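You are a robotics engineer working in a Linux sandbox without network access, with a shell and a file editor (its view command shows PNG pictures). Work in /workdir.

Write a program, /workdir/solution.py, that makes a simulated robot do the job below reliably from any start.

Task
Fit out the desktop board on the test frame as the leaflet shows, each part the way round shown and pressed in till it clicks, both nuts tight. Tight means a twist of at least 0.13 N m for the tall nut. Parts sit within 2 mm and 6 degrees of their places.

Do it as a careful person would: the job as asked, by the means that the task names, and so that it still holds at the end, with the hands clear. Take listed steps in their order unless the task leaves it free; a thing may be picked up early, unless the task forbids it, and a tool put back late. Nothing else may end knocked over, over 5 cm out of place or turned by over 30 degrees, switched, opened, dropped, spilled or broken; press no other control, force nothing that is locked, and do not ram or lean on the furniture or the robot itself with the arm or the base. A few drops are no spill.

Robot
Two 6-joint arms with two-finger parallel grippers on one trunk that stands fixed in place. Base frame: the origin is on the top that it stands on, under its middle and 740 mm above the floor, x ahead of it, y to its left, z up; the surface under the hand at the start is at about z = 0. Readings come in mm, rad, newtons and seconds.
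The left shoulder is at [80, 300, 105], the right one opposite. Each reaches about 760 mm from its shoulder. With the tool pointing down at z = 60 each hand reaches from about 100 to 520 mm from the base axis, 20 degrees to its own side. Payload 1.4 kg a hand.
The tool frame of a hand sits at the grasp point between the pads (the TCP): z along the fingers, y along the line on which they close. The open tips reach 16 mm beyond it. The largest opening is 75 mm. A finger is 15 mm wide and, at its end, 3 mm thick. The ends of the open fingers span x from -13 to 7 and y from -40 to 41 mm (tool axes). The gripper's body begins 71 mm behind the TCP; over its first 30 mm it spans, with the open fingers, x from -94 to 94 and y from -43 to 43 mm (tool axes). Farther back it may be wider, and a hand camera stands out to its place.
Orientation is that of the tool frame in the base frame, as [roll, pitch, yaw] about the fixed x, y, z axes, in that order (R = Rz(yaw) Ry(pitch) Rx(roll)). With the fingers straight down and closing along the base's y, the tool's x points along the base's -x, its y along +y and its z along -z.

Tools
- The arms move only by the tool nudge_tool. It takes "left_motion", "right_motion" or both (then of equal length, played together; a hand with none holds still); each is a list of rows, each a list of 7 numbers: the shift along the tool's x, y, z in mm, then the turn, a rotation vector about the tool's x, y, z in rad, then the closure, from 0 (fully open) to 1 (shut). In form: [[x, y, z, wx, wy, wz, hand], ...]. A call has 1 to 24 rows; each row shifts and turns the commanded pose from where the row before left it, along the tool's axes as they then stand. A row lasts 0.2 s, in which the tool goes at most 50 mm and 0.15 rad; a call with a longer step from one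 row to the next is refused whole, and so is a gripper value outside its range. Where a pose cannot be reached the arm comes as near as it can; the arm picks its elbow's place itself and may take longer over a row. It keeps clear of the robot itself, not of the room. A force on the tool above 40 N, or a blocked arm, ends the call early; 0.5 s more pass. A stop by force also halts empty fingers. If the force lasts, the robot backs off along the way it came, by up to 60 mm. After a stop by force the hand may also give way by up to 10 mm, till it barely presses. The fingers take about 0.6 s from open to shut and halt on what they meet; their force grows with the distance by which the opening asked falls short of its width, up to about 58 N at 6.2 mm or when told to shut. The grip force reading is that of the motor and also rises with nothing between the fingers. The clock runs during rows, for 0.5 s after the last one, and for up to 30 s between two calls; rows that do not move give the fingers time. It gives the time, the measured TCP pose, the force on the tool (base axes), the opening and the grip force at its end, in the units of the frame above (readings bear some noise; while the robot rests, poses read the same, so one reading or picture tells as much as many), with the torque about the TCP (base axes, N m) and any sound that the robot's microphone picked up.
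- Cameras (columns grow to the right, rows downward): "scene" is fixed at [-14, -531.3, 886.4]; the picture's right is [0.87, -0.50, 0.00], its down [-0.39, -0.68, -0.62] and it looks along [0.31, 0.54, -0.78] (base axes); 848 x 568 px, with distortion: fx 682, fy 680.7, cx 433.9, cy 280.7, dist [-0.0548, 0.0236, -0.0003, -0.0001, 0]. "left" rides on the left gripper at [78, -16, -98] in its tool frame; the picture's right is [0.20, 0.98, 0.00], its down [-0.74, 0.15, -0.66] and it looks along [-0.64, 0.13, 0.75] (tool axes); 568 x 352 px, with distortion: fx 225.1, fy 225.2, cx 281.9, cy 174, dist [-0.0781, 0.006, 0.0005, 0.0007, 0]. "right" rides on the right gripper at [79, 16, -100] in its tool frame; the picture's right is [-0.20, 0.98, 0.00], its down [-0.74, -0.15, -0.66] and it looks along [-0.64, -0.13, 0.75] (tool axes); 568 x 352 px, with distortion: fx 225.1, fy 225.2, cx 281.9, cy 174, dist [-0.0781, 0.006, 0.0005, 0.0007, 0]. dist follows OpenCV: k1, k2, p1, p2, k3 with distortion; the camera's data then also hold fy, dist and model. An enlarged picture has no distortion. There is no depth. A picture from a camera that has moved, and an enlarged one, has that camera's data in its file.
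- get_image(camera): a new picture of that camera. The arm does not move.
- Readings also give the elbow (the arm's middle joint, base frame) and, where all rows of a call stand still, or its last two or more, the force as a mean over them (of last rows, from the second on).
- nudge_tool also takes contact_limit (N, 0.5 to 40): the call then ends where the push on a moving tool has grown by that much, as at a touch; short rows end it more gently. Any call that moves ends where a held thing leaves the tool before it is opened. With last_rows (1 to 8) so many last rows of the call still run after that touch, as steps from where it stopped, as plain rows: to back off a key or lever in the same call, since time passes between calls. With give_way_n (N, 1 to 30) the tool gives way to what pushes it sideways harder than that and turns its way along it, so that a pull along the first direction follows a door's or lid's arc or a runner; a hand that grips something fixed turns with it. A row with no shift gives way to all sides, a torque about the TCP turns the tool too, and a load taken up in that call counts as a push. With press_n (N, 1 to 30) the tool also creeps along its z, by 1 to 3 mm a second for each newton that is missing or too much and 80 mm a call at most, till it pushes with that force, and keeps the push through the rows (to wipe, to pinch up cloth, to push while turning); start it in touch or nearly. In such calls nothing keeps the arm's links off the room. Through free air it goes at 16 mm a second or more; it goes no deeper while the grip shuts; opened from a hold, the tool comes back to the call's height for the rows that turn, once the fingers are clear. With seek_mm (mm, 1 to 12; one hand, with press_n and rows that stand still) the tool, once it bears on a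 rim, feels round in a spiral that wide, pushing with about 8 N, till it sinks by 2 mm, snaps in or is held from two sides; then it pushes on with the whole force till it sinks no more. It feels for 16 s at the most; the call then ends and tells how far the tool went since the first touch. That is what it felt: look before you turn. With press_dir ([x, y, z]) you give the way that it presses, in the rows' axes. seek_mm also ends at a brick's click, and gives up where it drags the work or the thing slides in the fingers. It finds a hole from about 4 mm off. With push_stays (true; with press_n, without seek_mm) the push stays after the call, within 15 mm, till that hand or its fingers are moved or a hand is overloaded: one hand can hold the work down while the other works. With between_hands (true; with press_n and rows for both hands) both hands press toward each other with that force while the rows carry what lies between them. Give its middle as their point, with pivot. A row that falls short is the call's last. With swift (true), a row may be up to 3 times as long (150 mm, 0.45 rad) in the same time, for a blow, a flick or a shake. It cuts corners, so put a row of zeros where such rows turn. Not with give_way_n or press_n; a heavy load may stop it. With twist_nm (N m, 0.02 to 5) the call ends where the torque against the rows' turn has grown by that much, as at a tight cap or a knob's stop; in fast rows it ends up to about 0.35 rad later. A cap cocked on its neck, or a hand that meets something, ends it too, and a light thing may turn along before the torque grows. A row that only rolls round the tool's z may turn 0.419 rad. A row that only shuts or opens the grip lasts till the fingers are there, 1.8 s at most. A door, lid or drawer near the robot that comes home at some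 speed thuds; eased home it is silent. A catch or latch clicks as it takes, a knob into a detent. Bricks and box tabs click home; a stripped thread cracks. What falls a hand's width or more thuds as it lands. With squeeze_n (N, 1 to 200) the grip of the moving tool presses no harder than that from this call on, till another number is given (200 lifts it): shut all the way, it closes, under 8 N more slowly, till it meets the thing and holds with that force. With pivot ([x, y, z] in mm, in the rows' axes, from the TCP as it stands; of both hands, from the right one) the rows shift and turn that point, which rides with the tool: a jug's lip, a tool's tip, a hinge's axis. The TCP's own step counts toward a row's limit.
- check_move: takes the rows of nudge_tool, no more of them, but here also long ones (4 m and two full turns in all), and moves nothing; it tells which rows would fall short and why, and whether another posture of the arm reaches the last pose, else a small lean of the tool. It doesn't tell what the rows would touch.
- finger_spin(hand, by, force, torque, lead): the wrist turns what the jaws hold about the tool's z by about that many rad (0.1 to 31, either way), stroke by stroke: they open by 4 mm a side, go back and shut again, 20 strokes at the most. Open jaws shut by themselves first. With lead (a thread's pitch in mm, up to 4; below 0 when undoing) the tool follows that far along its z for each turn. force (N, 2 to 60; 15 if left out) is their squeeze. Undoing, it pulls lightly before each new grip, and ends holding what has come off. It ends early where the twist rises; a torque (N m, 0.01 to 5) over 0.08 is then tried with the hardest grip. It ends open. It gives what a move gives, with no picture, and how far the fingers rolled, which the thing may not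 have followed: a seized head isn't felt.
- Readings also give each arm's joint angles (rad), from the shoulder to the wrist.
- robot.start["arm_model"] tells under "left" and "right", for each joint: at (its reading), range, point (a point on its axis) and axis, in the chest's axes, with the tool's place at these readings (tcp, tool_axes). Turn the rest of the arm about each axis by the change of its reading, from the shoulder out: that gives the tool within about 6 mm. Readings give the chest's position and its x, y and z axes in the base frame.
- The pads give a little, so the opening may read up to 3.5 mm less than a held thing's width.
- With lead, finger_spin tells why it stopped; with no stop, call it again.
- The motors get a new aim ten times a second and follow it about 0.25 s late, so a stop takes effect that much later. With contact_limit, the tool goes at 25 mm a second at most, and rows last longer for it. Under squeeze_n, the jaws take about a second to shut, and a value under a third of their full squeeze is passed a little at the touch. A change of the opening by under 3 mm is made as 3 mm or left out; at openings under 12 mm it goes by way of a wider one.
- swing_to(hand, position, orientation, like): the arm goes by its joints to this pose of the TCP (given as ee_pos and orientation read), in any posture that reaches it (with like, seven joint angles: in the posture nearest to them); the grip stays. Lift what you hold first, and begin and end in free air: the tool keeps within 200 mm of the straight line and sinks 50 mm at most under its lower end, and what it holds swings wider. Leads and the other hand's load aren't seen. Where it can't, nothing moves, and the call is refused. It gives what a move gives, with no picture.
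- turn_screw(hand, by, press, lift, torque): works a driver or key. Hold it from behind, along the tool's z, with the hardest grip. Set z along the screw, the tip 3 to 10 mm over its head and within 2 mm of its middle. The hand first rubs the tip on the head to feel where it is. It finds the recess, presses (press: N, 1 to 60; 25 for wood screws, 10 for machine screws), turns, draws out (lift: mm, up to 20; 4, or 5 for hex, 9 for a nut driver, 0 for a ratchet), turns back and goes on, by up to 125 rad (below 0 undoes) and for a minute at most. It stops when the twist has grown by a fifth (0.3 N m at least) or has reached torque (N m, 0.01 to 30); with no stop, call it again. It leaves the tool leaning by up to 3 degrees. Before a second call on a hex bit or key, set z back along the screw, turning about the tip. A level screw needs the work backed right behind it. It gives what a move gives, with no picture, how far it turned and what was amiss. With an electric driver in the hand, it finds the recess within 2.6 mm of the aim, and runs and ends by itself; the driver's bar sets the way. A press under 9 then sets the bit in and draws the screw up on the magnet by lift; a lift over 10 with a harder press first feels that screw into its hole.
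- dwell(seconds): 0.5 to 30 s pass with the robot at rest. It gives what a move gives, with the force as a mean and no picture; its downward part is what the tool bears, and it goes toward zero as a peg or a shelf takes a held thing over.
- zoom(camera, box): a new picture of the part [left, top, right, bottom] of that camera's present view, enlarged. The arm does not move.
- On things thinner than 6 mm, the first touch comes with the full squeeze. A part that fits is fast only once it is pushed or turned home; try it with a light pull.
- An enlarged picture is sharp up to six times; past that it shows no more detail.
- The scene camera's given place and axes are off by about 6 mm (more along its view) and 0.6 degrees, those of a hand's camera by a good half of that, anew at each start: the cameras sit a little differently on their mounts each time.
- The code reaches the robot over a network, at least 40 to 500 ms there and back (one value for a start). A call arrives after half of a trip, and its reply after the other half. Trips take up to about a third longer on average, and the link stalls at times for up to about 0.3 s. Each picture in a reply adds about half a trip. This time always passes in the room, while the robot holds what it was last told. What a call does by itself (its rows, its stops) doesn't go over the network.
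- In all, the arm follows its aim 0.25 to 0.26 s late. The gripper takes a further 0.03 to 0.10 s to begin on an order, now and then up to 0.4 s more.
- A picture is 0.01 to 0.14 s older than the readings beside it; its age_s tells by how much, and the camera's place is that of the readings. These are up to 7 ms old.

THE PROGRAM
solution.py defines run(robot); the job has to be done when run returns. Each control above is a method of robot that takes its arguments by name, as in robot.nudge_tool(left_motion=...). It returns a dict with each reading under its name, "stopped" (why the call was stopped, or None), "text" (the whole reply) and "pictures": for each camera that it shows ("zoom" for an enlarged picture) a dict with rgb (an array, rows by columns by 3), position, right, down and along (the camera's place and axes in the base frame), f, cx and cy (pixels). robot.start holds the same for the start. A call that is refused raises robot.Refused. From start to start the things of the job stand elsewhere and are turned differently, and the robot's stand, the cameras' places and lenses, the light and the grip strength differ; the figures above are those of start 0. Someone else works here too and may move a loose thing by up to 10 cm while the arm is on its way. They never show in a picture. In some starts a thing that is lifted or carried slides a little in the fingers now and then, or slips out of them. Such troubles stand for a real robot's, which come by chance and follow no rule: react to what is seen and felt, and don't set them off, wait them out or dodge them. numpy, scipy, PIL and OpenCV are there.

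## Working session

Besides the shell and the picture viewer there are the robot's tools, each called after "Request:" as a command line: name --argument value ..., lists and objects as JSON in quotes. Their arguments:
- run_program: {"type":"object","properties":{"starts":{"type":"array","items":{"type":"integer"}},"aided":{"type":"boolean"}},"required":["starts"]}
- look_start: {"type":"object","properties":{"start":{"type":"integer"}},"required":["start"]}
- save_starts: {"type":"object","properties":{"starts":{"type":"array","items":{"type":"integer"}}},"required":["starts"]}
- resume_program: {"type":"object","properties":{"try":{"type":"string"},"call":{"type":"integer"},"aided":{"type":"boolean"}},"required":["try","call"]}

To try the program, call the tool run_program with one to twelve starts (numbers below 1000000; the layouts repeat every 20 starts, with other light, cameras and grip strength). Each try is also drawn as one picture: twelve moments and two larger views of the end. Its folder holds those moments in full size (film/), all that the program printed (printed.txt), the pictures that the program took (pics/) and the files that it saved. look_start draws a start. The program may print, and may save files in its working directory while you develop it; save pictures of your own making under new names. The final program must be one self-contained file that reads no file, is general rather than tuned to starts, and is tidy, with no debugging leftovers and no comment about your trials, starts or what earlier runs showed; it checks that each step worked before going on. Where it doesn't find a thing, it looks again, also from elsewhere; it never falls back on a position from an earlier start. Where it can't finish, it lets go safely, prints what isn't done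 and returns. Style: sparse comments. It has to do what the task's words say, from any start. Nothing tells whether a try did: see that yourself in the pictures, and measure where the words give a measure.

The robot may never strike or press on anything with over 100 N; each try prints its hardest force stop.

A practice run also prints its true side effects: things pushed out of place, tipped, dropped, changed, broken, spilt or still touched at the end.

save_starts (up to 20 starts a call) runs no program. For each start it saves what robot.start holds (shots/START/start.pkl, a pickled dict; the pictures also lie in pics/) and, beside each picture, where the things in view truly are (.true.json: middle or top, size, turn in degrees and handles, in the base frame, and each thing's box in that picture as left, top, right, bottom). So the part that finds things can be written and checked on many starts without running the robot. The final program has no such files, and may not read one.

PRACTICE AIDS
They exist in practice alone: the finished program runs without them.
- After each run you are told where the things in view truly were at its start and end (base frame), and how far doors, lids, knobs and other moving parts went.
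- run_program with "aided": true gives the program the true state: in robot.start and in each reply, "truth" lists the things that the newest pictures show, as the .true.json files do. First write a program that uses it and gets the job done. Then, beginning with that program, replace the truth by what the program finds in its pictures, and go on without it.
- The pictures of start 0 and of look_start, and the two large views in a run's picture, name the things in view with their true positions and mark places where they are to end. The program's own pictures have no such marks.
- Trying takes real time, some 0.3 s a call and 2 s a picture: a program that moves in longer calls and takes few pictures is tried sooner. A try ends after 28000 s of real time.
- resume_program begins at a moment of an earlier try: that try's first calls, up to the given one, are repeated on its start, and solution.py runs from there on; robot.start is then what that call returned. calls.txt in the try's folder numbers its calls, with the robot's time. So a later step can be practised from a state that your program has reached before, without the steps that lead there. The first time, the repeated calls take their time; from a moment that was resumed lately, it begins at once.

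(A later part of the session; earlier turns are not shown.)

```bash
cd /workdir; cat src/d_vision.py src/e_find.py
```

```text
# ---------------------------------------------------------------- vision

POSE_NOISE = np.repeat([0.4, 0.002], 3)


def shading(normals):
    return 0.68 + 0.32 * normals[:, 2:]


class Camera:
    """A pinhole camera at pose C."""

    def __init__(self, C, f, size=(568, 352), c=None):
        self.C, self.f, self.size = C, f, np.array(size, float)
        self.c = self.size / 2 if c is None else np.array(c, float)

    def pixels(self, P):
        return P[..., :2] / np.maximum(P[..., 2:], 1.0) * self.f + self.c

    def project(self, P):
        return self.pixels(app(inv(self.C), P))

    def inside(self, uv, margin=0.0):
        return np.all((uv >= margin) & (uv <= self.size - 1 - margin), -1)

    def cast(self, uv, scene):
        """For each pixel the depth, the index in the scene, the colour and the normal of what it shows."""
        rays = np.c_[(uv - self.c) / self.f, np.ones(len(uv))]
        depth, which = np.full(len(uv), 1e5), np.full(len(uv), -1)
        colour, normal = np.full((len(uv), 3), np.nan), np.zeros((len(uv), 3))
        if not len(uv):
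            return depth, which, colour, normal
        first, last = uv.min(0), uv.max(0)
        for k, (shape, T) in enumerate(scene):
            M = inv(self.C) @ T
            P = app(M, shape.V)
            corners = self.pixels(P)
            low, high = np.minimum.reduceat(corners, shape.starts), np.maximum.reduceat(corners, shape.starts)
            shown = np.all((low <= last) & (high >= first), 1) & (np.maximum.reduceat(P[:, 2], shape.starts) > 1)
            N = shape.N @ M[:3, :3].T
            D = shape.D + N @ M[:3, 3]
            for s in np.flatnonzero(shown):
                f0, f1 = shape.spans[s][2:]
                i = np.flatnonzero((uv[:, 0] >= low[s, 0]) & (uv[:, 0] <= high[s, 0])
                                   & (uv[:, 1] >= low[s, 1]) & (uv[:, 1] <= high[s, 1]))
                if not len(i):
                    continue
                slope = rays[i] @ N[f0:f1].T
                t = D[f0:f1] / np.where(slope == 0, 1e-12, slope)
                entry = np.where(slope < 0, t, -1e9)
                face, near = entry.argmax(1), entry.max(1)
                hit = (near <= np.where(slope >= 0, t, 1e9).min(1)) & (near > 0) & (near < depth[i] + 1e-4)
                i, face = i[hit], face[hit] + f0
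                depth[i], which[i], colour[i] = near[hit], k, shape.colours[face]
                normal[i] = shape.N[face] @ T[:3, :3].T
        return depth, which, colour * shading(normal), normal


class View(Camera):
    """An undistorted picture. Views of one stand share the error of their pose, whose spread is doubt."""

    def __init__(self, picture, C, gain=1.0):
        rgb = np.ascontiguousarray(picture["rgb"])
        super().__init__(C, float(picture["f"]), rgb.shape[1::-1], (picture["cx"], picture["cy"]))
        if picture.get("dist") is not None:
            K = np.array([[self.f, 0, self.c[0]], [0, self.f, self.c[1]], [0, 0, 1]])
            rgb = cv2.undistort(rgb, K, np.array(picture["dist"], float))
        self.rgb = cv2.GaussianBlur(rgb.astype(np.float32) * np.float32(gain / 255), (0, 0), 0.7)
        self.stand, self.doubt, self.rough = object(), np.diag(POSE_NOISE * 1.5), C
        self.own, self.others = [], []

    def hidden_by(self):
        return [(shape, self.C @ T) for shape, T in self.own] + self.others

    def read(self, uv):
        uv = np.asarray(uv, np.float32)
        flat = uv.reshape(-1, 2)
        padded = np.resize(flat, (len(flat) // 512 + 1, 512, 2))
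        out = cv2.remap(self.rgb, padded, None, cv2.INTER_LINEAR, borderMode=cv2.BORDER_REPLICATE)
        return out.reshape(-1, 3)[:len(flat)].reshape(*uv.shape[:-1], 3)


class Edges:
    """Points on the visible edges of the first thing in a scene, and the picture's edges near them."""

    def __init__(self, view, scene, spacing=5.0, most=900):
        shape, T = scene[0]
        self.view, M = view, inv(view.C) @ T
        front = (shape.N @ inv(M)[:3, 3] > shape.D)[shape.faces].sum(1)
        P = app(M, shape.V)
        e = np.flatnonzero((front > 0) & ~(shape.smooth & (front == 2)) & (P[shape.E, 2].min(1) > 20))
        ends = view.pixels(P)[shape.E[e]]
        run = ends[:, 1] - ends[:, 0]
        length = np.linalg.norm(run, axis=1)
        count = np.minimum(length / spacing + np.arange(len(e)) * 0.618 % 1, 600).astype(int)
        k = np.repeat(np.arange(len(e)), count)
        t = (np.arange(len(k)) - np.repeat(np.cumsum(count) - count, count) + 0.5) / count[k]
        ab = shape.E[e[k]]
        X = shape.V[ab[:, 0]] * (1 - t[:, None]) + shape.V[ab[:, 1]] * t[:, None]
        Q = app(M, X)
        uv, n = view.pixels(Q), run[k][:, ::-1] * [1, -1] / length[k, None]
        i = np.flatnonzero(view.inside(uv, 4))
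        if len(i) > 2 * most:
            i = i[np.linspace(0, len(i) - 1, 2 * most).astype(int)]
        m = len(i)
        depth, which, colour, normal = view.cast(np.vstack([uv[i], uv[i] + 1.2 * n[i], uv[i] - 1.2 * n[i]]), scene)
        z, a, b = Q[i, 2], slice(m, 2 * m), slice(2 * m, 3 * m)
        contrast = colour[a] - colour[b]
        strength = np.nan_to_num(np.linalg.norm(contrast, axis=1), nan=0.25)
        crease = np.sum(normal[a] * normal[b], 1) < 0.85
        jump = abs(depth[a] - depth[b]) > 2.5
        covered = ((which[a] > 0) & (depth[a] < z - 2)) | ((which[b] > 0) & (depth[b] < z - 2))
        keep = (depth[:m] > z - 0.15) & ~covered & ((which[a] == 0) | (which[b] == 0))
        keep &= (strength > 0.03) | crease | jump
        i = i[keep]
        self.X, self.uv, self.n, self.ends, self.t = X[i], uv[i], n[i], ab[i], t[i]
        self.sides, self.contrast = (colour[a][keep], colour[b][keep]), np.nan_to_num(contrast[keep])
        self.outline = (which[a] != which[b])[keep]
        self.weight = np.clip(0.25 + 2.5 * strength[keep], 0, 1)
        self.scale = view.f / max(float(np.median(z)) if m else 1e3, 1.0)

    def rate(self, g, i=slice(None)):
        """How well colour gradients g (points by candidates by 3) pass for these edges, from 0 to 1."""
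        size = np.linalg.norm(g, axis=-1) + 1e-6
        want = np.linalg.norm(self.contrast[i], axis=1)[:, None] + 1e-6
        agree = np.einsum("ikc,ic->ik", g, self.contrast[i]) / size / want
        sure = np.clip((want - 0.1) / 0.3, 0, 0.9)
        return size / (size + 0.03 + 0.08 * want) * (1 - sure + sure * np.clip(agree, 0, 1))

    def search(self, reach):
        reach = int(np.clip(np.ceil(reach), 3, 80))
        s = np.arange(-reach - 2, reach + 3.0)
        line, along = self.uv[:, None] + s[:, None] * self.n[:, None], self.n[:, None, ::-1] * [1.3, -1.3]
        profile = (self.view.read(line - along) + self.view.read(line) + self.view.read(line + along)) / 3
        g = profile[:, 2:] - profile[:, :-2]
        size = np.linalg.norm(g, axis=2)
        a, b, c = size[:, :-2], size[:, 1:-1], size[:, 2:]
        score = np.where((b > a) & (b >= c) & (b > 0.018) & self.view.inside(line[:, 2:-2], 1),
                         self.rate(g[:, 1:-1]), 0)
        offset = s[2:-2] + np.clip(0.5 * (a - c) / np.minimum(a - 2 * b + c, -1e-9), -0.5, 0.5)
        best = np.argsort(-score * np.exp(-0.5 * (offset / reach) ** 2), 1)[:, :4]
        self.score = np.take_along_axis(score, best, 1)
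        self.aims = np.sum(self.uv * self.n, 1)[:, None] + np.take_along_axis(offset, best, 1)
        return self

    def pull(self, M, blur):
        """Weighted misfits in pixels at the camera-from-thing pose M, and their slopes for a small step of M."""
        Q = app(M, self.X)
        miss = np.sum(self.view.pixels(Q) * self.n, 1)[:, None] - self.aims
        like = self.score ** 2 * np.exp(-0.5 * (miss / blur) ** 2)
        total = like.sum(1)
        g = np.c_[self.n, -np.sum(self.n * Q[:, :2], 1) / Q[:, 2]] * (self.view.f / Q[:, 2:]) @ M[:3, :3]
        return (np.sum(like * miss, 1) / (total + 1e-12), self.weight * total / (total + 0.04),
                np.c_[g, np.cross(self.X, g)])

    def match(self, M, blur=1.3):
        """The weight of the points that lie on an edge of the picture, and that of all."""
        miss = np.sum(self.view.pixels(app(M, self.X)) * self.n, 1)[:, None] - self.aims
        hit = np.max(np.minimum(self.score / 0.55, 1) * np.exp(-0.5 * (miss / blur) ** 2), 1, initial=0)
        return np.array([hit @ self.weight, self.weight.sum()])

    def slide(self, reach):
        """The shift in the picture, of up to reach pixels, that puts most points on edges."""
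        if len(self.X) < 10:
            return np.zeros(2)
        i = np.linspace(0, len(self.X) - 1, min(len(self.X), 260)).astype(int)
        stride = max(1.0, reach / 16)
        grid = np.arange(-reach, reach + 0.1, stride)
        moves = np.stack(np.meshgrid(grid, grid), -1).reshape(-1, 2)
        at, n = self.uv[i, None] + moves, self.n[i, None] * max(1.0, 0.7 * stride)
        fit = self.rate(self.view.read(at + n) - self.view.read(at - n), i) * self.view.inside(at)
        total = self.weight[i] @ fit ** 2
        return moves[np.argmax(total * (1 - 0.06 * np.sum(moves ** 2, 1) / reach ** 2))]


def solve(edges, relative, x, blurs):
    """Gauss-Newton: the values x, of unit spread, for which relative(x) lays the edges on the pictures."""
    for blur in blurs:
        now = relative(x)
        moved = np.array([relative(x + 1e-4 * d) for d in np.eye(len(x))])
        H, b = np.eye(len(x)), x.copy()
        for k, (e, M) in enumerate(zip(edges, now)):
            if len(e.X):
                D = inv(M) @ moved[:, k]
                px = max(blur * e.scale, 0.9)
                miss, weight, J = e.pull(M, px)
                J = J @ np.c_[D[:, :3, 3], D[:, 2, 1], D[:, 0, 2], D[:, 1, 0]].T / 1e-4
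                weight = weight / (1.2 + 0.6 * px) ** 2
                H, b = H + J.T @ (J * weight[:, None]), b + J.T @ (miss * weight)
        x = x - np.linalg.solve(H, b)
    return x, np.linalg.inv(H)


def stages(start, end=0.25):
    """Blurs in mm, from coarse to fine."""
    return np.geomspace(max(start, end), end, 2 + int(np.log(max(start / end, 1)) / np.log(1.9)))


def share(matches):
    hit, total = np.sum([np.zeros(2), *matches], 0)
    return hit / (total + 3)


def fit_camera(view, doubt, blur, scene):
    """Moves a view so that the fixtures lie on its picture. Gives the share of edges met, and the covariance."""
    start, x = view.C, np.zeros(6)
    for b in stages(blur, 0.3):
        edges = Edges(view, [(FIXTURES, HERE)] + scene + view.hidden_by())
        x, covariance = solve([edges.search(2.5 * b * edges.scale)], lambda x: [inv(start @ step(doubt @ x))], x,
                              [b, b, 0.8 * b, 0.6 * b])
        view.C = start @ step(doubt @ x)
    return share([edges.match(inv(view.C))]), doubt @ covariance @ doubt.T


def greenness(rgb):
    return np.log((rgb[..., 1] + 0.02) / (np.maximum(rgb[..., 0], rgb[..., 2]) + 0.02))


def plane(low, high, cell, z):
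    x, y = np.meshgrid(*(np.arange(a, b, cell) for a, b in zip(low, high)), indexing="ij")
    return np.stack([x, y, np.broadcast_to(z, x.shape)], -1)


def find_mat(view):
    """Where the green mat with the test frame on it seems to lie, as a level pose."""
    cell, span = 4.0, np.array([200, 300])
    P = plane(-span - 220, span + 220, cell, MAT_Z)
    uv = view.project(P)
    seen = np.clip((greenness(view.read(uv)) - 0.07) / 0.04, -1, 1) * view.inside(uv)
    best = []
    for yaw in np.radians(np.arange(-18, 19, 2)):
        x, y = np.moveaxis(plane(-span, span, cell, 0) @ rz(yaw), -1, 0)[:2]
        green = (ground((x, y)) == MAT_Z) & ((abs(x) > 104) | (abs(y) > 124))
        score = cv2.matchTemplate(seen.astype(np.float32), np.where(green, 1, -0.5).astype(np.float32), cv2.TM_CCORR)
        i = np.unravel_index(score.argmax(), score.shape)
        best.append((score[i], yaw, *(np.array(i) * cell - 220)))
    _, yaw, x, y = max(best)
    return pose(rz(yaw), (x, y, 0))


# ---------------------------------------------------------------- finding parts

def alike(rgb, colour):
    """How well pixels pass for a colour, from 0 to 1."""
    d = np.log(rgb + 0.08) - np.log(np.asarray(colour, np.float32) + 0.08)
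    light = (d[..., 0] + d[..., 1] + d[..., 2]) / 3
    tint = d[..., 0] ** 2 + d[..., 1] ** 2 + d[..., 2] ** 2 - 3 * light ** 2
    vivid = np.ptp(colour, axis=-1)
    return 1 / (1 + light ** 2 / 0.2 + tint / (0.02 + 0.35 * vivid ** 2)) ** 1.5


def spread_of(T, move, lift, lean, turn):
    """The spread of a pose, along and about level and upright axes."""
    return np.kron(np.eye(2), T[:3, :3].T) * [move, move, lift, lean, lean, turn]


class Fit:
    """A shape's pose T, fitted to views together with their own poses.

    With anchor, the views are also laid on the fixtures. A held shape moves with the camera of the stand rider.
    """

    def __init__(self, shape, T, spread, views, scene, blur, anchor=False, rider=None, finest=0.25):
        self.shape, self.views, self.scene = shape, views, scene
        stands = {view.stand: view for view in views}
        centre = shift(shape.centre)

        def poses(x):
            moves = {stand: view.rough @ step(view.doubt @ x[6 * k + 6:6 * k + 12]) @ inv(view.rough)
                     for k, (stand, view) in enumerate(stands.items())}
            part = moves.get(rider, HERE) @ T @ centre @ step(spread @ x[:6]) @ inv(centre)
            return part, [moves[view.stand] @ view.rough for view in views]

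        def relative(x):
            part, cameras = poses(x)
            back = inv(np.array(cameras))
            return np.concatenate([back @ part, back][:1 + anchor])

        def settle(x):
            self.T, cameras = poses(x)
            for view, C in zip(views, cameras):
                view.C = C

        x = np.zeros(6 + 6 * len(stands))
        for b in stages(blur, finest):
            settle(x)
            edges = [Edges(view, self.stack(view), 4, 400) for view in views]
            if anchor:
                edges += [Edges(view, self.stack(view, 1), 6, 400) for view in views]
            x, covariance = solve([e.search(2.5 * b * e.scale) for e in edges], relative, x, [b, b, 0.8 * b, 0.6 * b])
        settle(x)
        matches = [e.match(M) for e, M in zip(edges, relative(x))]
        self.edges, self.anchored = share(matches[:len(views)]), share(matches[len(views):])
        self.spread = spread @ np.linalg.cholesky(covariance[:6, :6])
        self.colours = self.colour_share()
        self.quality = self.edges * self.colours ** 0.5

    def stack(self, view, first=0):
        things = [(self.shape, self.T), (FIXTURES, HERE)]
        return [things[first], things[1 - first]] + self.scene + view.hidden_by()

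    def colour_share(self):
        """How much better the shape's colours explain the pictures than what is behind it, patch by patch."""
        scores, tints = [], []
        for view in self.views:
            corners = np.clip(view.project(app(self.T, self.shape.V)), 0, view.size - 1)
            uv = np.stack(np.meshgrid(*np.linspace(corners.min(0), corners.max(0), 44).T), -1).reshape(-1, 2)
            _, which, colour, normal = view.cast(uv, self.stack(view))
            shown = (which == 0) & view.inside(uv, 2)
            rgb, behind = view.read(uv[shown]), view.cast(uv[shown], self.stack(view)[1:])[2]
            own, other = alike(rgb, colour[shown]), np.nan_to_num(alike(rgb, behind))
            scores.append(1.3 * own / (own + 0.3 + other * (1 - alike(behind, colour[shown]) ** 2).clip(0, 1)))
            tints.append(np.round((colour / shading(normal))[shown] @ [100, 1e4, 1e6]))
        _, patch, sizes = np.unique(np.concatenate(tints), return_inverse=True, return_counts=True)
        weights = (np.minimum(sizes / 8, 1) * sizes ** -0.6)[patch]
        return float(np.nan_to_num(np.concatenate(scores), nan=0.5) @ weights / (weights.sum() + 1e-9))


class Relief:
    """Maps of edges and colours at a stack of heights over the bench, from views taken from above."""
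    CELL, LAYER, BINS = 2.0, 3.0, 6
    PALETTE = np.array([GREEN, ORANGE, WHITE, STEEL, BLACK, RED, YELLOW, GOLD, BLUE], np.float32)

    def __init__(self, views, low, high):
        self.P = plane(low, high, self.CELL, 0).astype(np.float32)
        self.P[..., 2] = cv2.GaussianBlur(ground(np.moveaxis(self.P, -1, 0)), (0, 0), 6)
        self.views, self.layers = views, {}
        self.sources = [self.source(view) for view in views]

    @staticmethod
    def source(view):
        """The picture, smoothed to the maps' grain, and how much each pixel counts."""
        uv = np.stack(np.meshgrid(*(np.arange(0, n, 8.0) for n in view.size)), -1)
        rays = np.insert((uv - view.c) / view.f, 2, 1, -1) @ view.C[:3, :3].T
        steep = np.clip(-rays[..., 2] / np.linalg.norm(rays, axis=-1), 0, 1)
        clear = (view.cast(uv.reshape(-1, 2), view.hidden_by())[1] < 0).reshape(steep.shape)
        clear = cv2.erode(clear.astype(np.uint8), np.ones((3, 3)), borderValue=0)
        weight = cv2.resize((clear * steep ** 6).astype(np.float32), view.rgb.shape[1::-1])
        return np.dstack([cv2.GaussianBlur(view.rgb, (0, 0), 0.5 * view.f / (view.C[2, 3] - MAT_Z)), weight])

    def layer(self, k):
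        if k not in self.layers:
            total = np.zeros((self.BINS + len(self.PALETTE), *self.P.shape[:2]), np.float32)
            weights = np.full(self.P.shape[:2], 0.02, np.float32)
            for view, source in zip(self.views, self.sources):
                uv = view.project(self.P + k * self.LAYER * EZ).astype(np.float32)
                flat = cv2.remap(source, uv, None, cv2.INTER_LINEAR)
                j, i, m, n = cv2.boundingRect(np.uint8(flat[..., 3] > 0.02))
                if min(m, n) > 3:
                    window = np.s_[..., i:i + n, j:j + m]
                    rgb, weight = flat[i:i + n, j:j + m, :3], flat[window[1:] + (3,)]
                    total[window] += weight * np.array(self.edge_maps(rgb) + self.colour_maps(rgb))
                    weights[window] += weight
            self.layers[k] = np.uint8(255 * total / weights)
        return self.layers[k]

    def colour_maps(self, rgb):
        other = 0.3 + alike(rgb, PINK) + 0.5 * alike(rgb, MAT)
        return [1.3 * own / (own + other) for own in (alike(rgb, colour) for colour in self.PALETTE)]

    def edge_maps(self, rgb):
        sharp = np.log(rgb + 0.15)
        sharp -= 0.8 * cv2.GaussianBlur(sharp, (0, 0), 2)
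        gx, gy = (cv2.Sobel(sharp, -1, 1 - k, k, scale=0.25) for k in (1, 0))
        xx, xy, yy = (np.einsum("ijc,ijc->ij", a, b) for a, b in ((gx, gx), (gx, gy), (gy, gy)))
        total = xx + yy + 1e-9
        strength = total / (total + 0.04)
        return [strength * ((xx * c * c + 2 * xy * c * s + yy * s * s) / total) ** 3
                for c, s in rz(np.arange(self.BINS) * PI / self.BINS)[:, :2, 0].astype(np.float32)]

    def pattern(self, shape, T):
        """What a lying shape shows from above: edge points with their directions, and points with their colours."""
        size, P, tints = 4 * shape.radius + 60, [], []
        uv = plane((0, 0), (size, size), 2 + shape.radius / 6, 0)[..., :2].reshape(-1, 2)
        for lean in rx(0.45), rx(-0.45), ry(0.45), ry(-0.45), UP:
            camera = Camera(pose(lean) @ pose(DOWN, (0, 0, 2000)), 4000, (size, size))
            depth, which, colour, normal = camera.cast(uv, [(shape, T)])
            P.append(app(camera.C, np.insert((uv - camera.c) / camera.f, 2, 1, 1) * depth[:, None])[which == 0])
            tints.append(np.linalg.norm((colour / shading(normal))[which == 0, None] - self.PALETTE, axis=-1).argmin(1))
        P, tints, edges = np.vstack(P), np.concatenate(tints), Edges(camera, [(shape, T)], 3 + shape.radius / 6)
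        patches = [np.flatnonzero(tints == k) for k in np.unique(tints)]
        i = np.concatenate([i[np.linspace(0, len(i) - 1, int(1.3 * len(i) ** 0.4)).astype(int)] for i in patches])
        j = np.searchsorted(np.cumsum(edges.weight), np.linspace(0, 0.999, 70) * edges.weight.sum())
        X, n = app(T, edges.X[j]), edges.n[j] @ camera.C[:3, :2].T
        around = np.vstack([X + 5 * n, X - 5 * n])
        around = around[cKDTree(P[:, :2]).query(around[:, :2])[0] > 4][::2]
        nearest = tints[cKDTree(P).query(around)[1]]
        return X, np.arctan2(n[:, 1], n[:, 0]), P[i], tints[i] + self.BINS, around, nearest + self.BINS

    def mean(self, P, channels):
        """The mean of the maps at points P, for each place of their origin."""
        total = np.zeros(self.P.shape[:2], np.uint16)
        rows, columns = total.shape
        for (i, j, k), channel in zip(np.rint(P / [self.CELL, self.CELL, self.LAYER]).astype(int), channels):
            if abs(i) < rows and abs(j) < columns:
                total[max(-i, 0):rows - max(i, 0), max(-j, 0):columns - max(j, 0)] += self.layer(
                    max(k, 0))[channel, max(i, 0):rows - max(-i, 0), max(j, 0):columns - max(-j, 0)]
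        return total / np.float32(255 * len(P))

    def free(self, scene):
        """Where no thing of a scene lies."""
        taken = np.zeros(self.P.shape[:2], np.uint8)
        for shape, T in scene:
            V = np.int32(np.rint((app(T, shape.V) - self.P[0, 0])[:, 1::-1] / self.CELL))
            for v0, v1, *_ in shape.spans:
                cv2.fillConvexPoly(taken, cv2.convexHull(V[v0:v1]), 1)
        return taken == 0

    def guesses(self, part, allowed, count):
        """The likeliest poses of a part whose middle lies where allowed."""
        found, shape = [], part.shape
        for rest in part.rests:
            T = pose(rest, -rest @ shape.centre)
            T[2, 3] -= app(T, shape.V)[:, 2].min()
            X, directions, P, tints, around, nearest = self.pattern(shape, T)
            span = 2 * PI / (part.turns if abs(rest[2, 2]) > 0.99 else 1)
            n = int(span * np.max(np.linalg.norm(X[:, :2], axis=1)) / 4.5) + 1
            for yaw in np.arange(n) * span / n:
                bins = np.rint((directions + yaw) * self.BINS / PI).astype(int) % self.BINS
                colours = self.mean(P @ rz(-yaw), tints) - 0.6 * self.mean(around @ rz(-yaw), nearest)
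                score = self.mean(X @ rz(-yaw), bins) * colours * allowed
                for _ in range(3):
                    _, best, _, (j, i) = cv2.minMaxLoc(score)
                    found.append((best, pose(rz(yaw), self.P[i, j]) @ T))
                    cv2.circle(score, (j, i), 8, 0, -1)
        kept = []
        for best, T in sorted(found, key=lambda f: -f[0]):
            near = [gap(T @ shift(shape.centre), K @ shift(shape.centre)) for _, K in kept]
            near = [turn for distance, turn in near if distance < 12]
            if len(kept) < count and len(near) < 4 and min(near, default=PI) > 0.6:
                kept.append((best, T))
        return [T for _, T in kept]


def best_views(views, shape, T, scene, count):
    """The views that show a thing best."""
    P, rated = app(T, shape.cloud(shape.radius / 2)), []
    for view in views:
        Q = app(inv(view.C), P)
        uv = view.pixels(Q)
        shown = np.mean(view.inside(uv, 4) & (view.cast(uv, scene + view.hidden_by())[0] > Q[:, 2] - 4))
        if shown > 0.15:
            rated.append((shown * view.f * (view.C[2, 3] - T[2, 3]) / norm(Q.mean(0)) ** 2, view))
    return [view for _, view in sorted(rated, key=lambda r: -r[0])[:count]]


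def try_pose(shape, T, views, scene, blur=2.5, finest=0.7):
    """A fit from a rough pose, marked down where it floats or sinks into something."""
    fit = Fit(shape, T, spread_of(T, blur + 1, blur + 1, 0.25, 0.2), views, scene, blur, finest=finest)
    room = clearance(app(fit.T, shape.cloud(4)), scene + [(FIXTURES, HERE)], 20)
    fit.quality *= np.interp(room, [-9, -5, 4, 10], [0.4, 1, 1, 0.5])
    return fit


def search(part, relief, scene, allowed):
    """Fits of a part in its holders and at its likeliest other places, the best first."""
    allowed = allowed * relief.free(scene[1:]) * np.where(relief.free([(HOLDERS, HERE)]), 1, 0.7).astype(np.float32)
    guesses = [pose(rz(turn), holder) for holder in part.holders for turn in (0, PI)[:1 + part.turns % 2]]
    guesses = [T for T in guesses if clearance(app(T, part.shape.centre)[None], scene[1:], 1) > 0]
    guesses += relief.guesses(part, allowed, 12 if part.shape.radius < 30 else 6)
    fits = [try_pose(part.shape, T, views, scene) for T in guesses
            if (views := best_views(relief.views, part.shape, T, scene, 3))]
    return sorted(fits, key=lambda fit: -fit.quality)
```

```bash
cd /workdir; cat src/f_arm.py src/g_rig.py
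```

```text
# ---------------------------------------------------------------- arms

JOINT_LOW = np.array([-2.58, -1.535, 0.035, -1.535, 0.035, -2.059])
JOINT_HIGH = np.array([3.019, 2.059, 3.054, 1.535, 3.106, 2.059])
UPPER, FORE, BEND, WRIST, TCP = 264.0, np.hypot(60, 245), np.arctan2(60, 245), 74.0, np.array([44, 0, 166.35])
OPEN = 75.0
# Spreads of the arm's errors: joint offsets, base pose, camera mount, and the sag of four joints.
ERROR_SPREAD = np.r_[[0.025] * 5, 0.04, 20, 20, 3, 0.007, 0.007, 0.05, [0.5] * 3, [0.004] * 3, 8e-4, 15e-4, 5e-3, 5e-3]
SAG = np.array([17e-4, 35e-4, 12e-3, 15e-3])


def chain(side, q):
    """Shoulder, elbow, the two wrist joints and the tool's pose, in the base frame."""
    R = rz(side * q[..., 0])
    shoulder = np.array([60, -300 * side, 105]) + 20 * R[..., 0]
    elbow = shoulder + UPPER * (R @ ry(q[..., 1]))[..., 2]
    wrist = elbow + FORE * (R @ ry(q[..., 1] + q[..., 2] - BEND))[..., 2]
    R = R @ ry(q[..., 1] + q[..., 2] + q[..., 3])
    flange = wrist + WRIST * R[..., 2]
    R = R @ rx(side * (q[..., 4] - PI / 2)) @ rz(side * q[..., 5])
    return shoulder, elbow, wrist, flange, pose(R, flange + R @ TCP)


def inverse(side, T):
    """The joint angles for tool poses in the base frame; NaN where they are too far."""
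    R = T[..., :3, :3]
    w = T[..., :3, 3] - R @ TCP - [60, -300 * side, 105]
    yaw = np.arctan2(w[..., 1], w[..., 0])
    R = rz(-yaw) @ R
    pitch = np.arctan2(R[..., 0, 2], R[..., 2, 2]) % (2 * PI)
    R = ry(-pitch) @ R
    r, z = np.hypot(w[..., 0], w[..., 1]) - 20 - WRIST * np.sin(pitch), w[..., 2] - WRIST * np.cos(pitch)
    k = (r * r + z * z - UPPER ** 2 - FORE ** 2) / (2 * UPPER * FORE)
    bend = np.arccos(np.where(abs(k) < 1, k, np.nan))
    lift = np.arctan2(r, z) - np.arctan2(FORE * np.sin(bend), UPPER + FORE * np.cos(bend))
    return np.stack([side * yaw, lift, bend + BEND, pitch - lift - bend - BEND,
                     PI / 2 + side * np.arctan2(-R[..., 1, 2], R[..., 2, 2]),
                     side * np.arctan2(-R[..., 0, 1], R[..., 0, 0])], -1)


def gravity(q):
    """The weight's rough torque on joints two to five, in N m."""
    pitch, lean = q[..., 1] + q[..., 2] + q[..., 3], q[..., 4] - PI / 2
    wrist = (0.9 + 0.64 * np.cos(lean)) * np.sin(pitch)
    elbow = wrist + 4.8 * np.sin(q[..., 1] + q[..., 2] - BEND)
    return np.stack([elbow + 7.9 * np.sin(q[..., 1]), elbow, wrist, 0.64 * np.sin(lean) * np.cos(pitch)], -1)


def strain(q):
    """How awkward postures are; infinite where they are out of range."""
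    room = np.minimum(q - JOINT_LOW, JOINT_HIGH - q)
    room[..., 2] = np.minimum(room[..., 2], (q[..., 2] - BEND - 0.3) / 2)
    room[..., 4] -= 0.25
    cost = np.sum(np.maximum(0, 1 - room / 0.3) ** 2, -1)
    return np.where(np.all(room > 0.04, -1), cost, np.inf)


def camera_pose(picture):
    u, _, v = np.linalg.svd(np.column_stack([picture["right"], picture["down"], picture["along"]]))
    return pose(u @ v, picture["position"])


class Arm:
    """One arm: its readings, what its camera has taught about their errors, and a fix for the place it is at."""
    fix = HERE

    def __init__(self, name, start):
        self.name, self.side = name, 1 if name == "right" else -1
        self.take(start)
        self.lens = start["pictures"][name]
        self.mount = self.stated_mount = inv(self.reading) @ camera_pose(self.lens)
        self.rough_base = shift(-330, 0, TABLE_Z)
        self.errors, self.sightings = np.zeros(len(ERROR_SPREAD)), []
        self.gain = np.ones(3, np.float32)
        self.closure = 0.0
        self.load = self.other = None

    def place(self, reading):
        self.reading, q = reading, inverse(self.side, reading)
        if np.all(abs(q - self.q) < 0.1):
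            self.q = q

    def take(self, reply):
        self.q = np.delete(np.array(reply[self.name + "_joint angles"], float), 2)
        self.place(pose(Rotation.from_euler("xyz", reply[self.name + "_orientation"]).as_matrix(),
                        reply[self.name + "_ee_pos"]))
        self.opening = max(float(reply[self.name + "_opening"]), 0.0)
        self.force = np.array(reply.get(self.name + "_mean force", reply[self.name + "_force"]), float)

    def droop(self, q):
        return self.errors[:6] + np.insert((SAG + self.errors[18:]) * gravity(q), [0, 4], 0, -1)

    @property
    def base(self):
        return self.fix @ self.rough_base @ step(self.errors[6:12])

    @property
    def eye(self):
        """The camera in the tool frame."""
        return self.mount @ step(self.errors[12:18])

    @property
    def tool(self):
        return self.tool_at(self.q)

    def tool_at(self, q):
        return self.base @ chain(self.side, q + self.droop(q))[-1]

    def joints(self, T):
        """The readings at which the tool truly stands at T."""
        q = inverse(self.side, inv(self.base) @ T)
        return q - self.droop(q - self.droop(q))

    def balls(self, q):
        """Centres of balls that cover the links, from the elbow's side to the wrist."""
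        shoulder, elbow, wrist, flange, _ = chain(self.side, q + self.droop(q))
        knee = elbow + rz(self.side * q[0]) @ ry(q[1] + q[2]) @ [-60, 0, 30]
        return app(self.base, np.vstack([np.linspace(shoulder, elbow, 7), np.linspace(knee, wrist, 7),
                                         (wrist + flange) / 2, flange]))

    def learn(self, C, covariance):
        """Refits the errors with one more measured camera pose."""
        self.sightings.append((self.q, C, np.linalg.inv(np.linalg.cholesky(covariance + np.diag(POSE_NOISE ** 2)))))
        Q, seen, white = map(np.array, zip(*self.sightings))

        def misfit(x):
            self.errors = x * ERROR_SPREAD
            D = inv(seen) @ self.tool_at(Q) @ self.eye
            miss = np.c_[D[:, :3, 3], Rotation.from_matrix(D[:, :3, :3]).as_rotvec()]
            miss = (white @ miss[..., None])[..., 0]
            return np.r_[(miss / (1 + np.sum(miss ** 2, 1, keepdims=True) / 20) ** 0.25).ravel(), x]

        return misfit(least_squares(misfit, self.errors / ERROR_SPREAD, max_nfev=30).x)

    def doubt(self):
        """The covariance of the camera's present pose, in its own axes."""
        best, Q = self.errors, np.array([self.q] + [s[0] for s in self.sightings])
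        back, slopes = inv(self.tool_at(Q) @ self.eye), []
        for change in np.diag(ERROR_SPREAD):
            self.errors = best + 1e-3 * change
            D = back @ self.tool_at(Q) @ self.eye
            slopes.append(np.c_[D[:, :3, 3], D[:, 2, 1], D[:, 0, 2], D[:, 1, 0]] / 1e-3)
        self.errors, J = best, np.stack(slopes, -1)
        H = np.eye(len(best)) + sum((s[2] @ j).T @ (s[2] @ j) for s, j in zip(self.sightings, J[1:]))
        return J[0] @ np.linalg.solve(H, J[0].T) + np.diag(POSE_NOISE ** 2)


class Posture:
    """The room that an arm takes at readings q; a load is a shape and its pose in the tool frame."""
    LINK = 42.0

    def __init__(self, arm, q, opening, load=None):
        self.tool, self.balls = arm.tool_at(q), arm.balls(q)
        self.hand = self.cloud = app(self.tool, hand_cloud(arm.side, opening))
        self.shapes = [(hand_model(arm.side, round(opening)), self.tool)]
        if load:
            self.shapes.append((load[0], self.tool @ load[1]))
            self.cloud = np.vstack([self.hand, app(self.tool @ load[1], load[0].cloud(4))])

    def from_balls(self, balls):
        return float(np.min(np.linalg.norm(self.cloud[::3, None] - balls, axis=-1))) - self.LINK

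    def room(self, scene, reach):
        return min(clearance(self.cloud, scene, reach), self.from_balls(self.balls[2:12]),
                   clearance(self.balls[8:], scene, reach + self.LINK) - self.LINK)

    def links_apart(self, other):
        links = np.min(np.linalg.norm(self.balls[:, None] - other.balls, axis=-1)) - 2 * self.LINK
        return min(links, self.from_balls(other.balls), other.from_balls(self.balls)) - 10

    def apart(self, other, reach):
        return min(self.links_apart(other), clearance(self.cloud, other.shapes, reach))


# ---------------------------------------------------------------- moving and looking

SAFE_Z, MARGIN = 50.0, 12.0


class Trouble(Exception):
    """A step did not work."""


def outlooks():
    """Ways from a target to the camera, and camera turns that show it clear of the fingers, ahead or to a side."""
    k = np.arange(150)
    height, around = 1 - 0.85 * k / len(k), 2.4 * k
    ways = np.c_[np.sqrt(1 - height ** 2) * np.cos(around), np.sqrt(1 - height ** 2) * np.sin(around), height]
    local = np.array([rz(roll) @ swing((aside, -0.42, 1), EZ) for aside in (0, -0.6, 0.6)
                      for roll in np.arange(14) * PI / 7])
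    return np.repeat(ways, len(local), 0), np.concatenate([swing(EZ, -way) @ local for way in ways])


WAYS, OUTLOOKS = outlooks()


class Rig:
    """The robot's controls, with collision-checked moves."""

    def __init__(self, robot):
        self.robot, self.things, self.chance = robot, [], np.random.default_rng(0)
        self.left, self.right = self.arms = Arm("left", robot.start), Arm("right", robot.start)
        self.left.other, self.right.other = self.right, self.left
        self.heard = []

    def call(self, control, **arguments):
        try:
            reply = getattr(self.robot, control)(**arguments)
        except self.robot.Refused as refusal:
            raise Trouble(f"{control} was refused: {refusal}") from refusal
        if "left_ee_pos" in reply:
            for arm in self.arms:
                arm.take(reply)
        return reply

    def loose(self, *but):
        return [(t.shape, t.T) for t in self.things if t.T is not None and t.holder is None and t not in but]

    def scene(self, *but):
        return [(FIXTURES, HERE), (TABLE, HERE), (BACKDROP, HERE), (STAND, self.left.base)] + self.loose(*but)

    @staticmethod
    def posture(arm, q=None):
        return Posture(arm, arm.q if q is None else q, arm.opening, arm.load and (arm.load.shape, arm.load.in_hand))

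    def play(self, arm, path, **options):
        """Moves through joint readings, one row each."""
        poses = [arm.reading, *chain(arm.side, np.array(path))[-1]]
        rows = [[*map(float, twist(inv(A) @ B)), arm.closure] for A, B in zip(poses, poses[1:])]
        for i in range(0, len(rows), 24):
            reply = self.call("nudge_tool", **{arm.name + "_motion": rows[i:i + 24]}, **options)
            if reply["stopped"]:
                break
        return reply

    def line(self, arm, T, stride=25.0, rest=0, **options):
        """Moves the tool straight to T."""
        start = arm.tool
        distance, turn = gap(start, T)
        n = int(max(distance / stride, turn / 0.12)) + 1
        path = arm.joints(np.array([blend(start, T, min(k / n, 1)) for k in range(1, n + rest + 1)]))
        if not np.all((path > JOINT_LOW) & (path < JOINT_HIGH)):
            raise Trouble(f"the {arm.name} arm cannot go straight there")
        return self.play(arm, path, **options)

    def jaws(self, arm, opening, **options):
        arm.closure = float(np.clip(1 - opening / OPEN, 0, 1))
        return self.call("nudge_tool", **{arm.name + "_motion": [[0, 0, 0, 0, 0, 0, arm.closure]]}, **options)

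    @staticmethod
    def divide(arm, corners, stride, turn):
        """Joint readings along a way through corners, in steps of at most stride mm and turn rad."""
        fine = np.vstack([np.linspace(a, b, 40) for a, b in zip(corners, corners[1:])])
        T = chain(arm.side, fine)[-1]
        D = inv(T[:-1]) @ T[1:]
        steps = np.maximum(np.linalg.norm(D[:, :3, 3], axis=1) / stride,
                           Rotation.from_matrix(D[:, :3, :3]).magnitude() / turn)
        along = np.r_[0, np.cumsum(steps)]
        marks = np.linspace(0, along[-1], int(along[-1]) + 2)
        return np.array([np.interp(marks, along, q) for q in fine.T]).T

    def route(self, arm, goal):
        """Corners of a free way to the readings goal, which climbs steeply from low ends."""
        scene, other = self.scene(), self.posture(arm.other)

        def survey(q):
            posture = self.posture(arm, q)
            return np.array([min(posture.room(scene, MARGIN), posture.apart(other, MARGIN)), posture.cloud[:, 2].min()])

        def free(corners):
            path = self.divide(arm, corners, 10, 0.08)
            for k in sorted(range(1, len(path) - 1), key=lambda k: -(k & -k)):
                least = np.minimum(ends[0] + k * slope, ends[1] + (len(path) - 1 - k) * slope)
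                if np.any(survey(path[k]) < np.minimum(least, [MARGIN - 2, SAFE_Z])):
                    return False
            return True

        def raised(q, by):
            lifted = arm.joints(shift(0, 0, by) @ arm.tool_at(q))
            return lifted if np.isfinite(strain(lifted)) else q - [0, by / 400, 0, 0, 0, 0]

        ends, slope = [survey(q) - [1.5, 6] for q in (arm.q, goal)], np.array([1.0, 3.5])
        middle = (arm.q + goal) / 2
        vias = [[]] + [via for by in (40, 80, 140) for via in (
            [raised(middle, by)], [raised(goal, by)], [raised(arm.q, by)], [raised(arm.q, by), raised(goal, by)])]
        for k in range(150):
            detour = middle + self.chance.normal(0, 0.2 + k / 300, 6) - [0, 0.2, 0, 0, 0, 0]
            vias.append([raised(arm.q, 50), detour, raised(goal, 50)] if k % 3 else [detour])
        for via in vias:
            if all(np.isfinite(strain(q)) for q in via) and free([arm.q, *via, goal]):
                return [arm.q, *via, goal]
        return None

    def travel(self, arm, goal):
        corners = self.route(arm, goal)
        if corners is None:
            raise Trouble(f"no free way for the {arm.name} arm")
        stopped = self.play(arm, self.divide(arm, corners, 45, 0.14)[1:])["stopped"]
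        arm.fix = HERE
        if stopped:
            raise Trouble(f"the {arm.name} arm was stopped: {stopped}")

    def park(self, arm):
        """Takes an arm out of the other one's way."""
        goal = np.array([-0.45, 0.05, 1.25, 1.45, PI / 2, 0])
        if np.max(abs(goal - arm.q)[:3]) > 0.15:
            self.travel(arm, goal)

    def viewpoint(self, arm, points, distances, cost, but=()):
        """Readings from which the camera sees the points, by least cost(directions to the camera, readings)."""
        centre = (points.min(0) + points.max(0)) / 2
        C = np.concatenate([pose(OUTLOOKS, centre + d * WAYS) for d in distances])
        q, ways = arm.joints(C @ inv(arm.eye)), np.tile(WAYS, (len(distances), 1))
        total = strain(q) + cost(ways, q) + 0.15 * np.max(abs(q - arm.q), 1) + 2 * np.sum(ways * C[:, :3, 2], 1) + 2
        total += np.repeat(0.25 * np.arange(len(distances)), len(OUTLOOKS))
        scene, other, best = self.scene(), self.posture(arm.other), (np.inf, None)
        cover = self.loose(*but) + [(FIXTURES, HERE)] + other.shapes[:1]
        for k in np.argsort(np.nan_to_num(total, nan=np.inf))[:600]:
            if not total[k] < best[0]:
                break
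            posture = self.posture(arm, q[k])
            if (posture.cloud[:, 2].min() > 25 and posture.room(scene, 20) >= 20
                    and posture.apart(other, 25) >= 25):
                best = min(best, (total[k] + 3 * self.hidden(C[k], points, cover, other.balls), k))
        if best[1] is None:
            raise Trouble(f"the {arm.name} camera finds no place to look from")
        return q[best[1]]

    @staticmethod
    def hidden(C, points, cover, balls):
        """The share of the points that a camera at C cannot see."""
        camera, P = Camera(C, 225.0), app(inv(C), points)
        behind = camera.cast(camera.pixels(P), cover)[0] < P[:, 2] - 2
        B = app(inv(C), balls)
        t = np.clip(P @ B.T / np.sum(P * P, 1, keepdims=True), 0, 1)
        return np.mean(behind | (np.linalg.norm(t[..., None] * P[:, None] - B, axis=-1).min(1) < Posture.LINK))

    def snap(self, arm, box=None, stand=None):
        """A picture from the arm's camera, of the box if given."""
        if box is None:
            picture = self.call("get_image", camera=arm.name)["pictures"][arm.name]
        else:
            picture = self.call("zoom", camera=arm.name, box=[int(round(b)) for b in box])["pictures"]["zoom"]
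        arm.place(camera_pose(picture) @ inv(arm.stated_mount))
        view = View(picture, arm.tool @ arm.eye, arm.gain)
        view.arm, view.stand = arm, stand or view.stand
        view.own = [(hand_model(arm.side, round(2 * arm.opening) / 2, True), inv(arm.eye))]
        view.others = [(hand_model(arm.other.side, round(arm.other.opening)), arm.other.tool)]
        return view

    def shoot(self, arm, points, spare=8.0, stand=None):
        """A picture enlarged on the points, with spare mm around them."""
        lens, P = arm.lens, app(inv(arm.tool @ arm.eye), points)
        P[:, 2] = np.maximum(P[:, 2], 0.6 * np.hypot(P[:, 0], P[:, 1]))
        K = np.array([[lens["f"], 0, lens["cx"]], [0, lens["f"], lens["cy"]], [0, 0, 1]])
        size = np.array(lens["rgb"].shape[1::-1], float)
        uv = cv2.projectPoints(P, np.zeros(3), np.zeros(3), K, np.array(lens["dist"], float))[0][:, 0]
        pad = spare * lens["f"] / P[:, 2].mean()
        low, high = np.clip(uv.min(0) - pad, 0, size), np.clip(uv.max(0) + pad, 0, size)
        half = size / 2 * np.clip(np.max((high - low) / size), 1 / 6, 0.95)
        centre = np.clip((low + high) / 2, half, size - half)
        return self.snap(arm, [*(centre - half), *(centre + half)], stand)
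```

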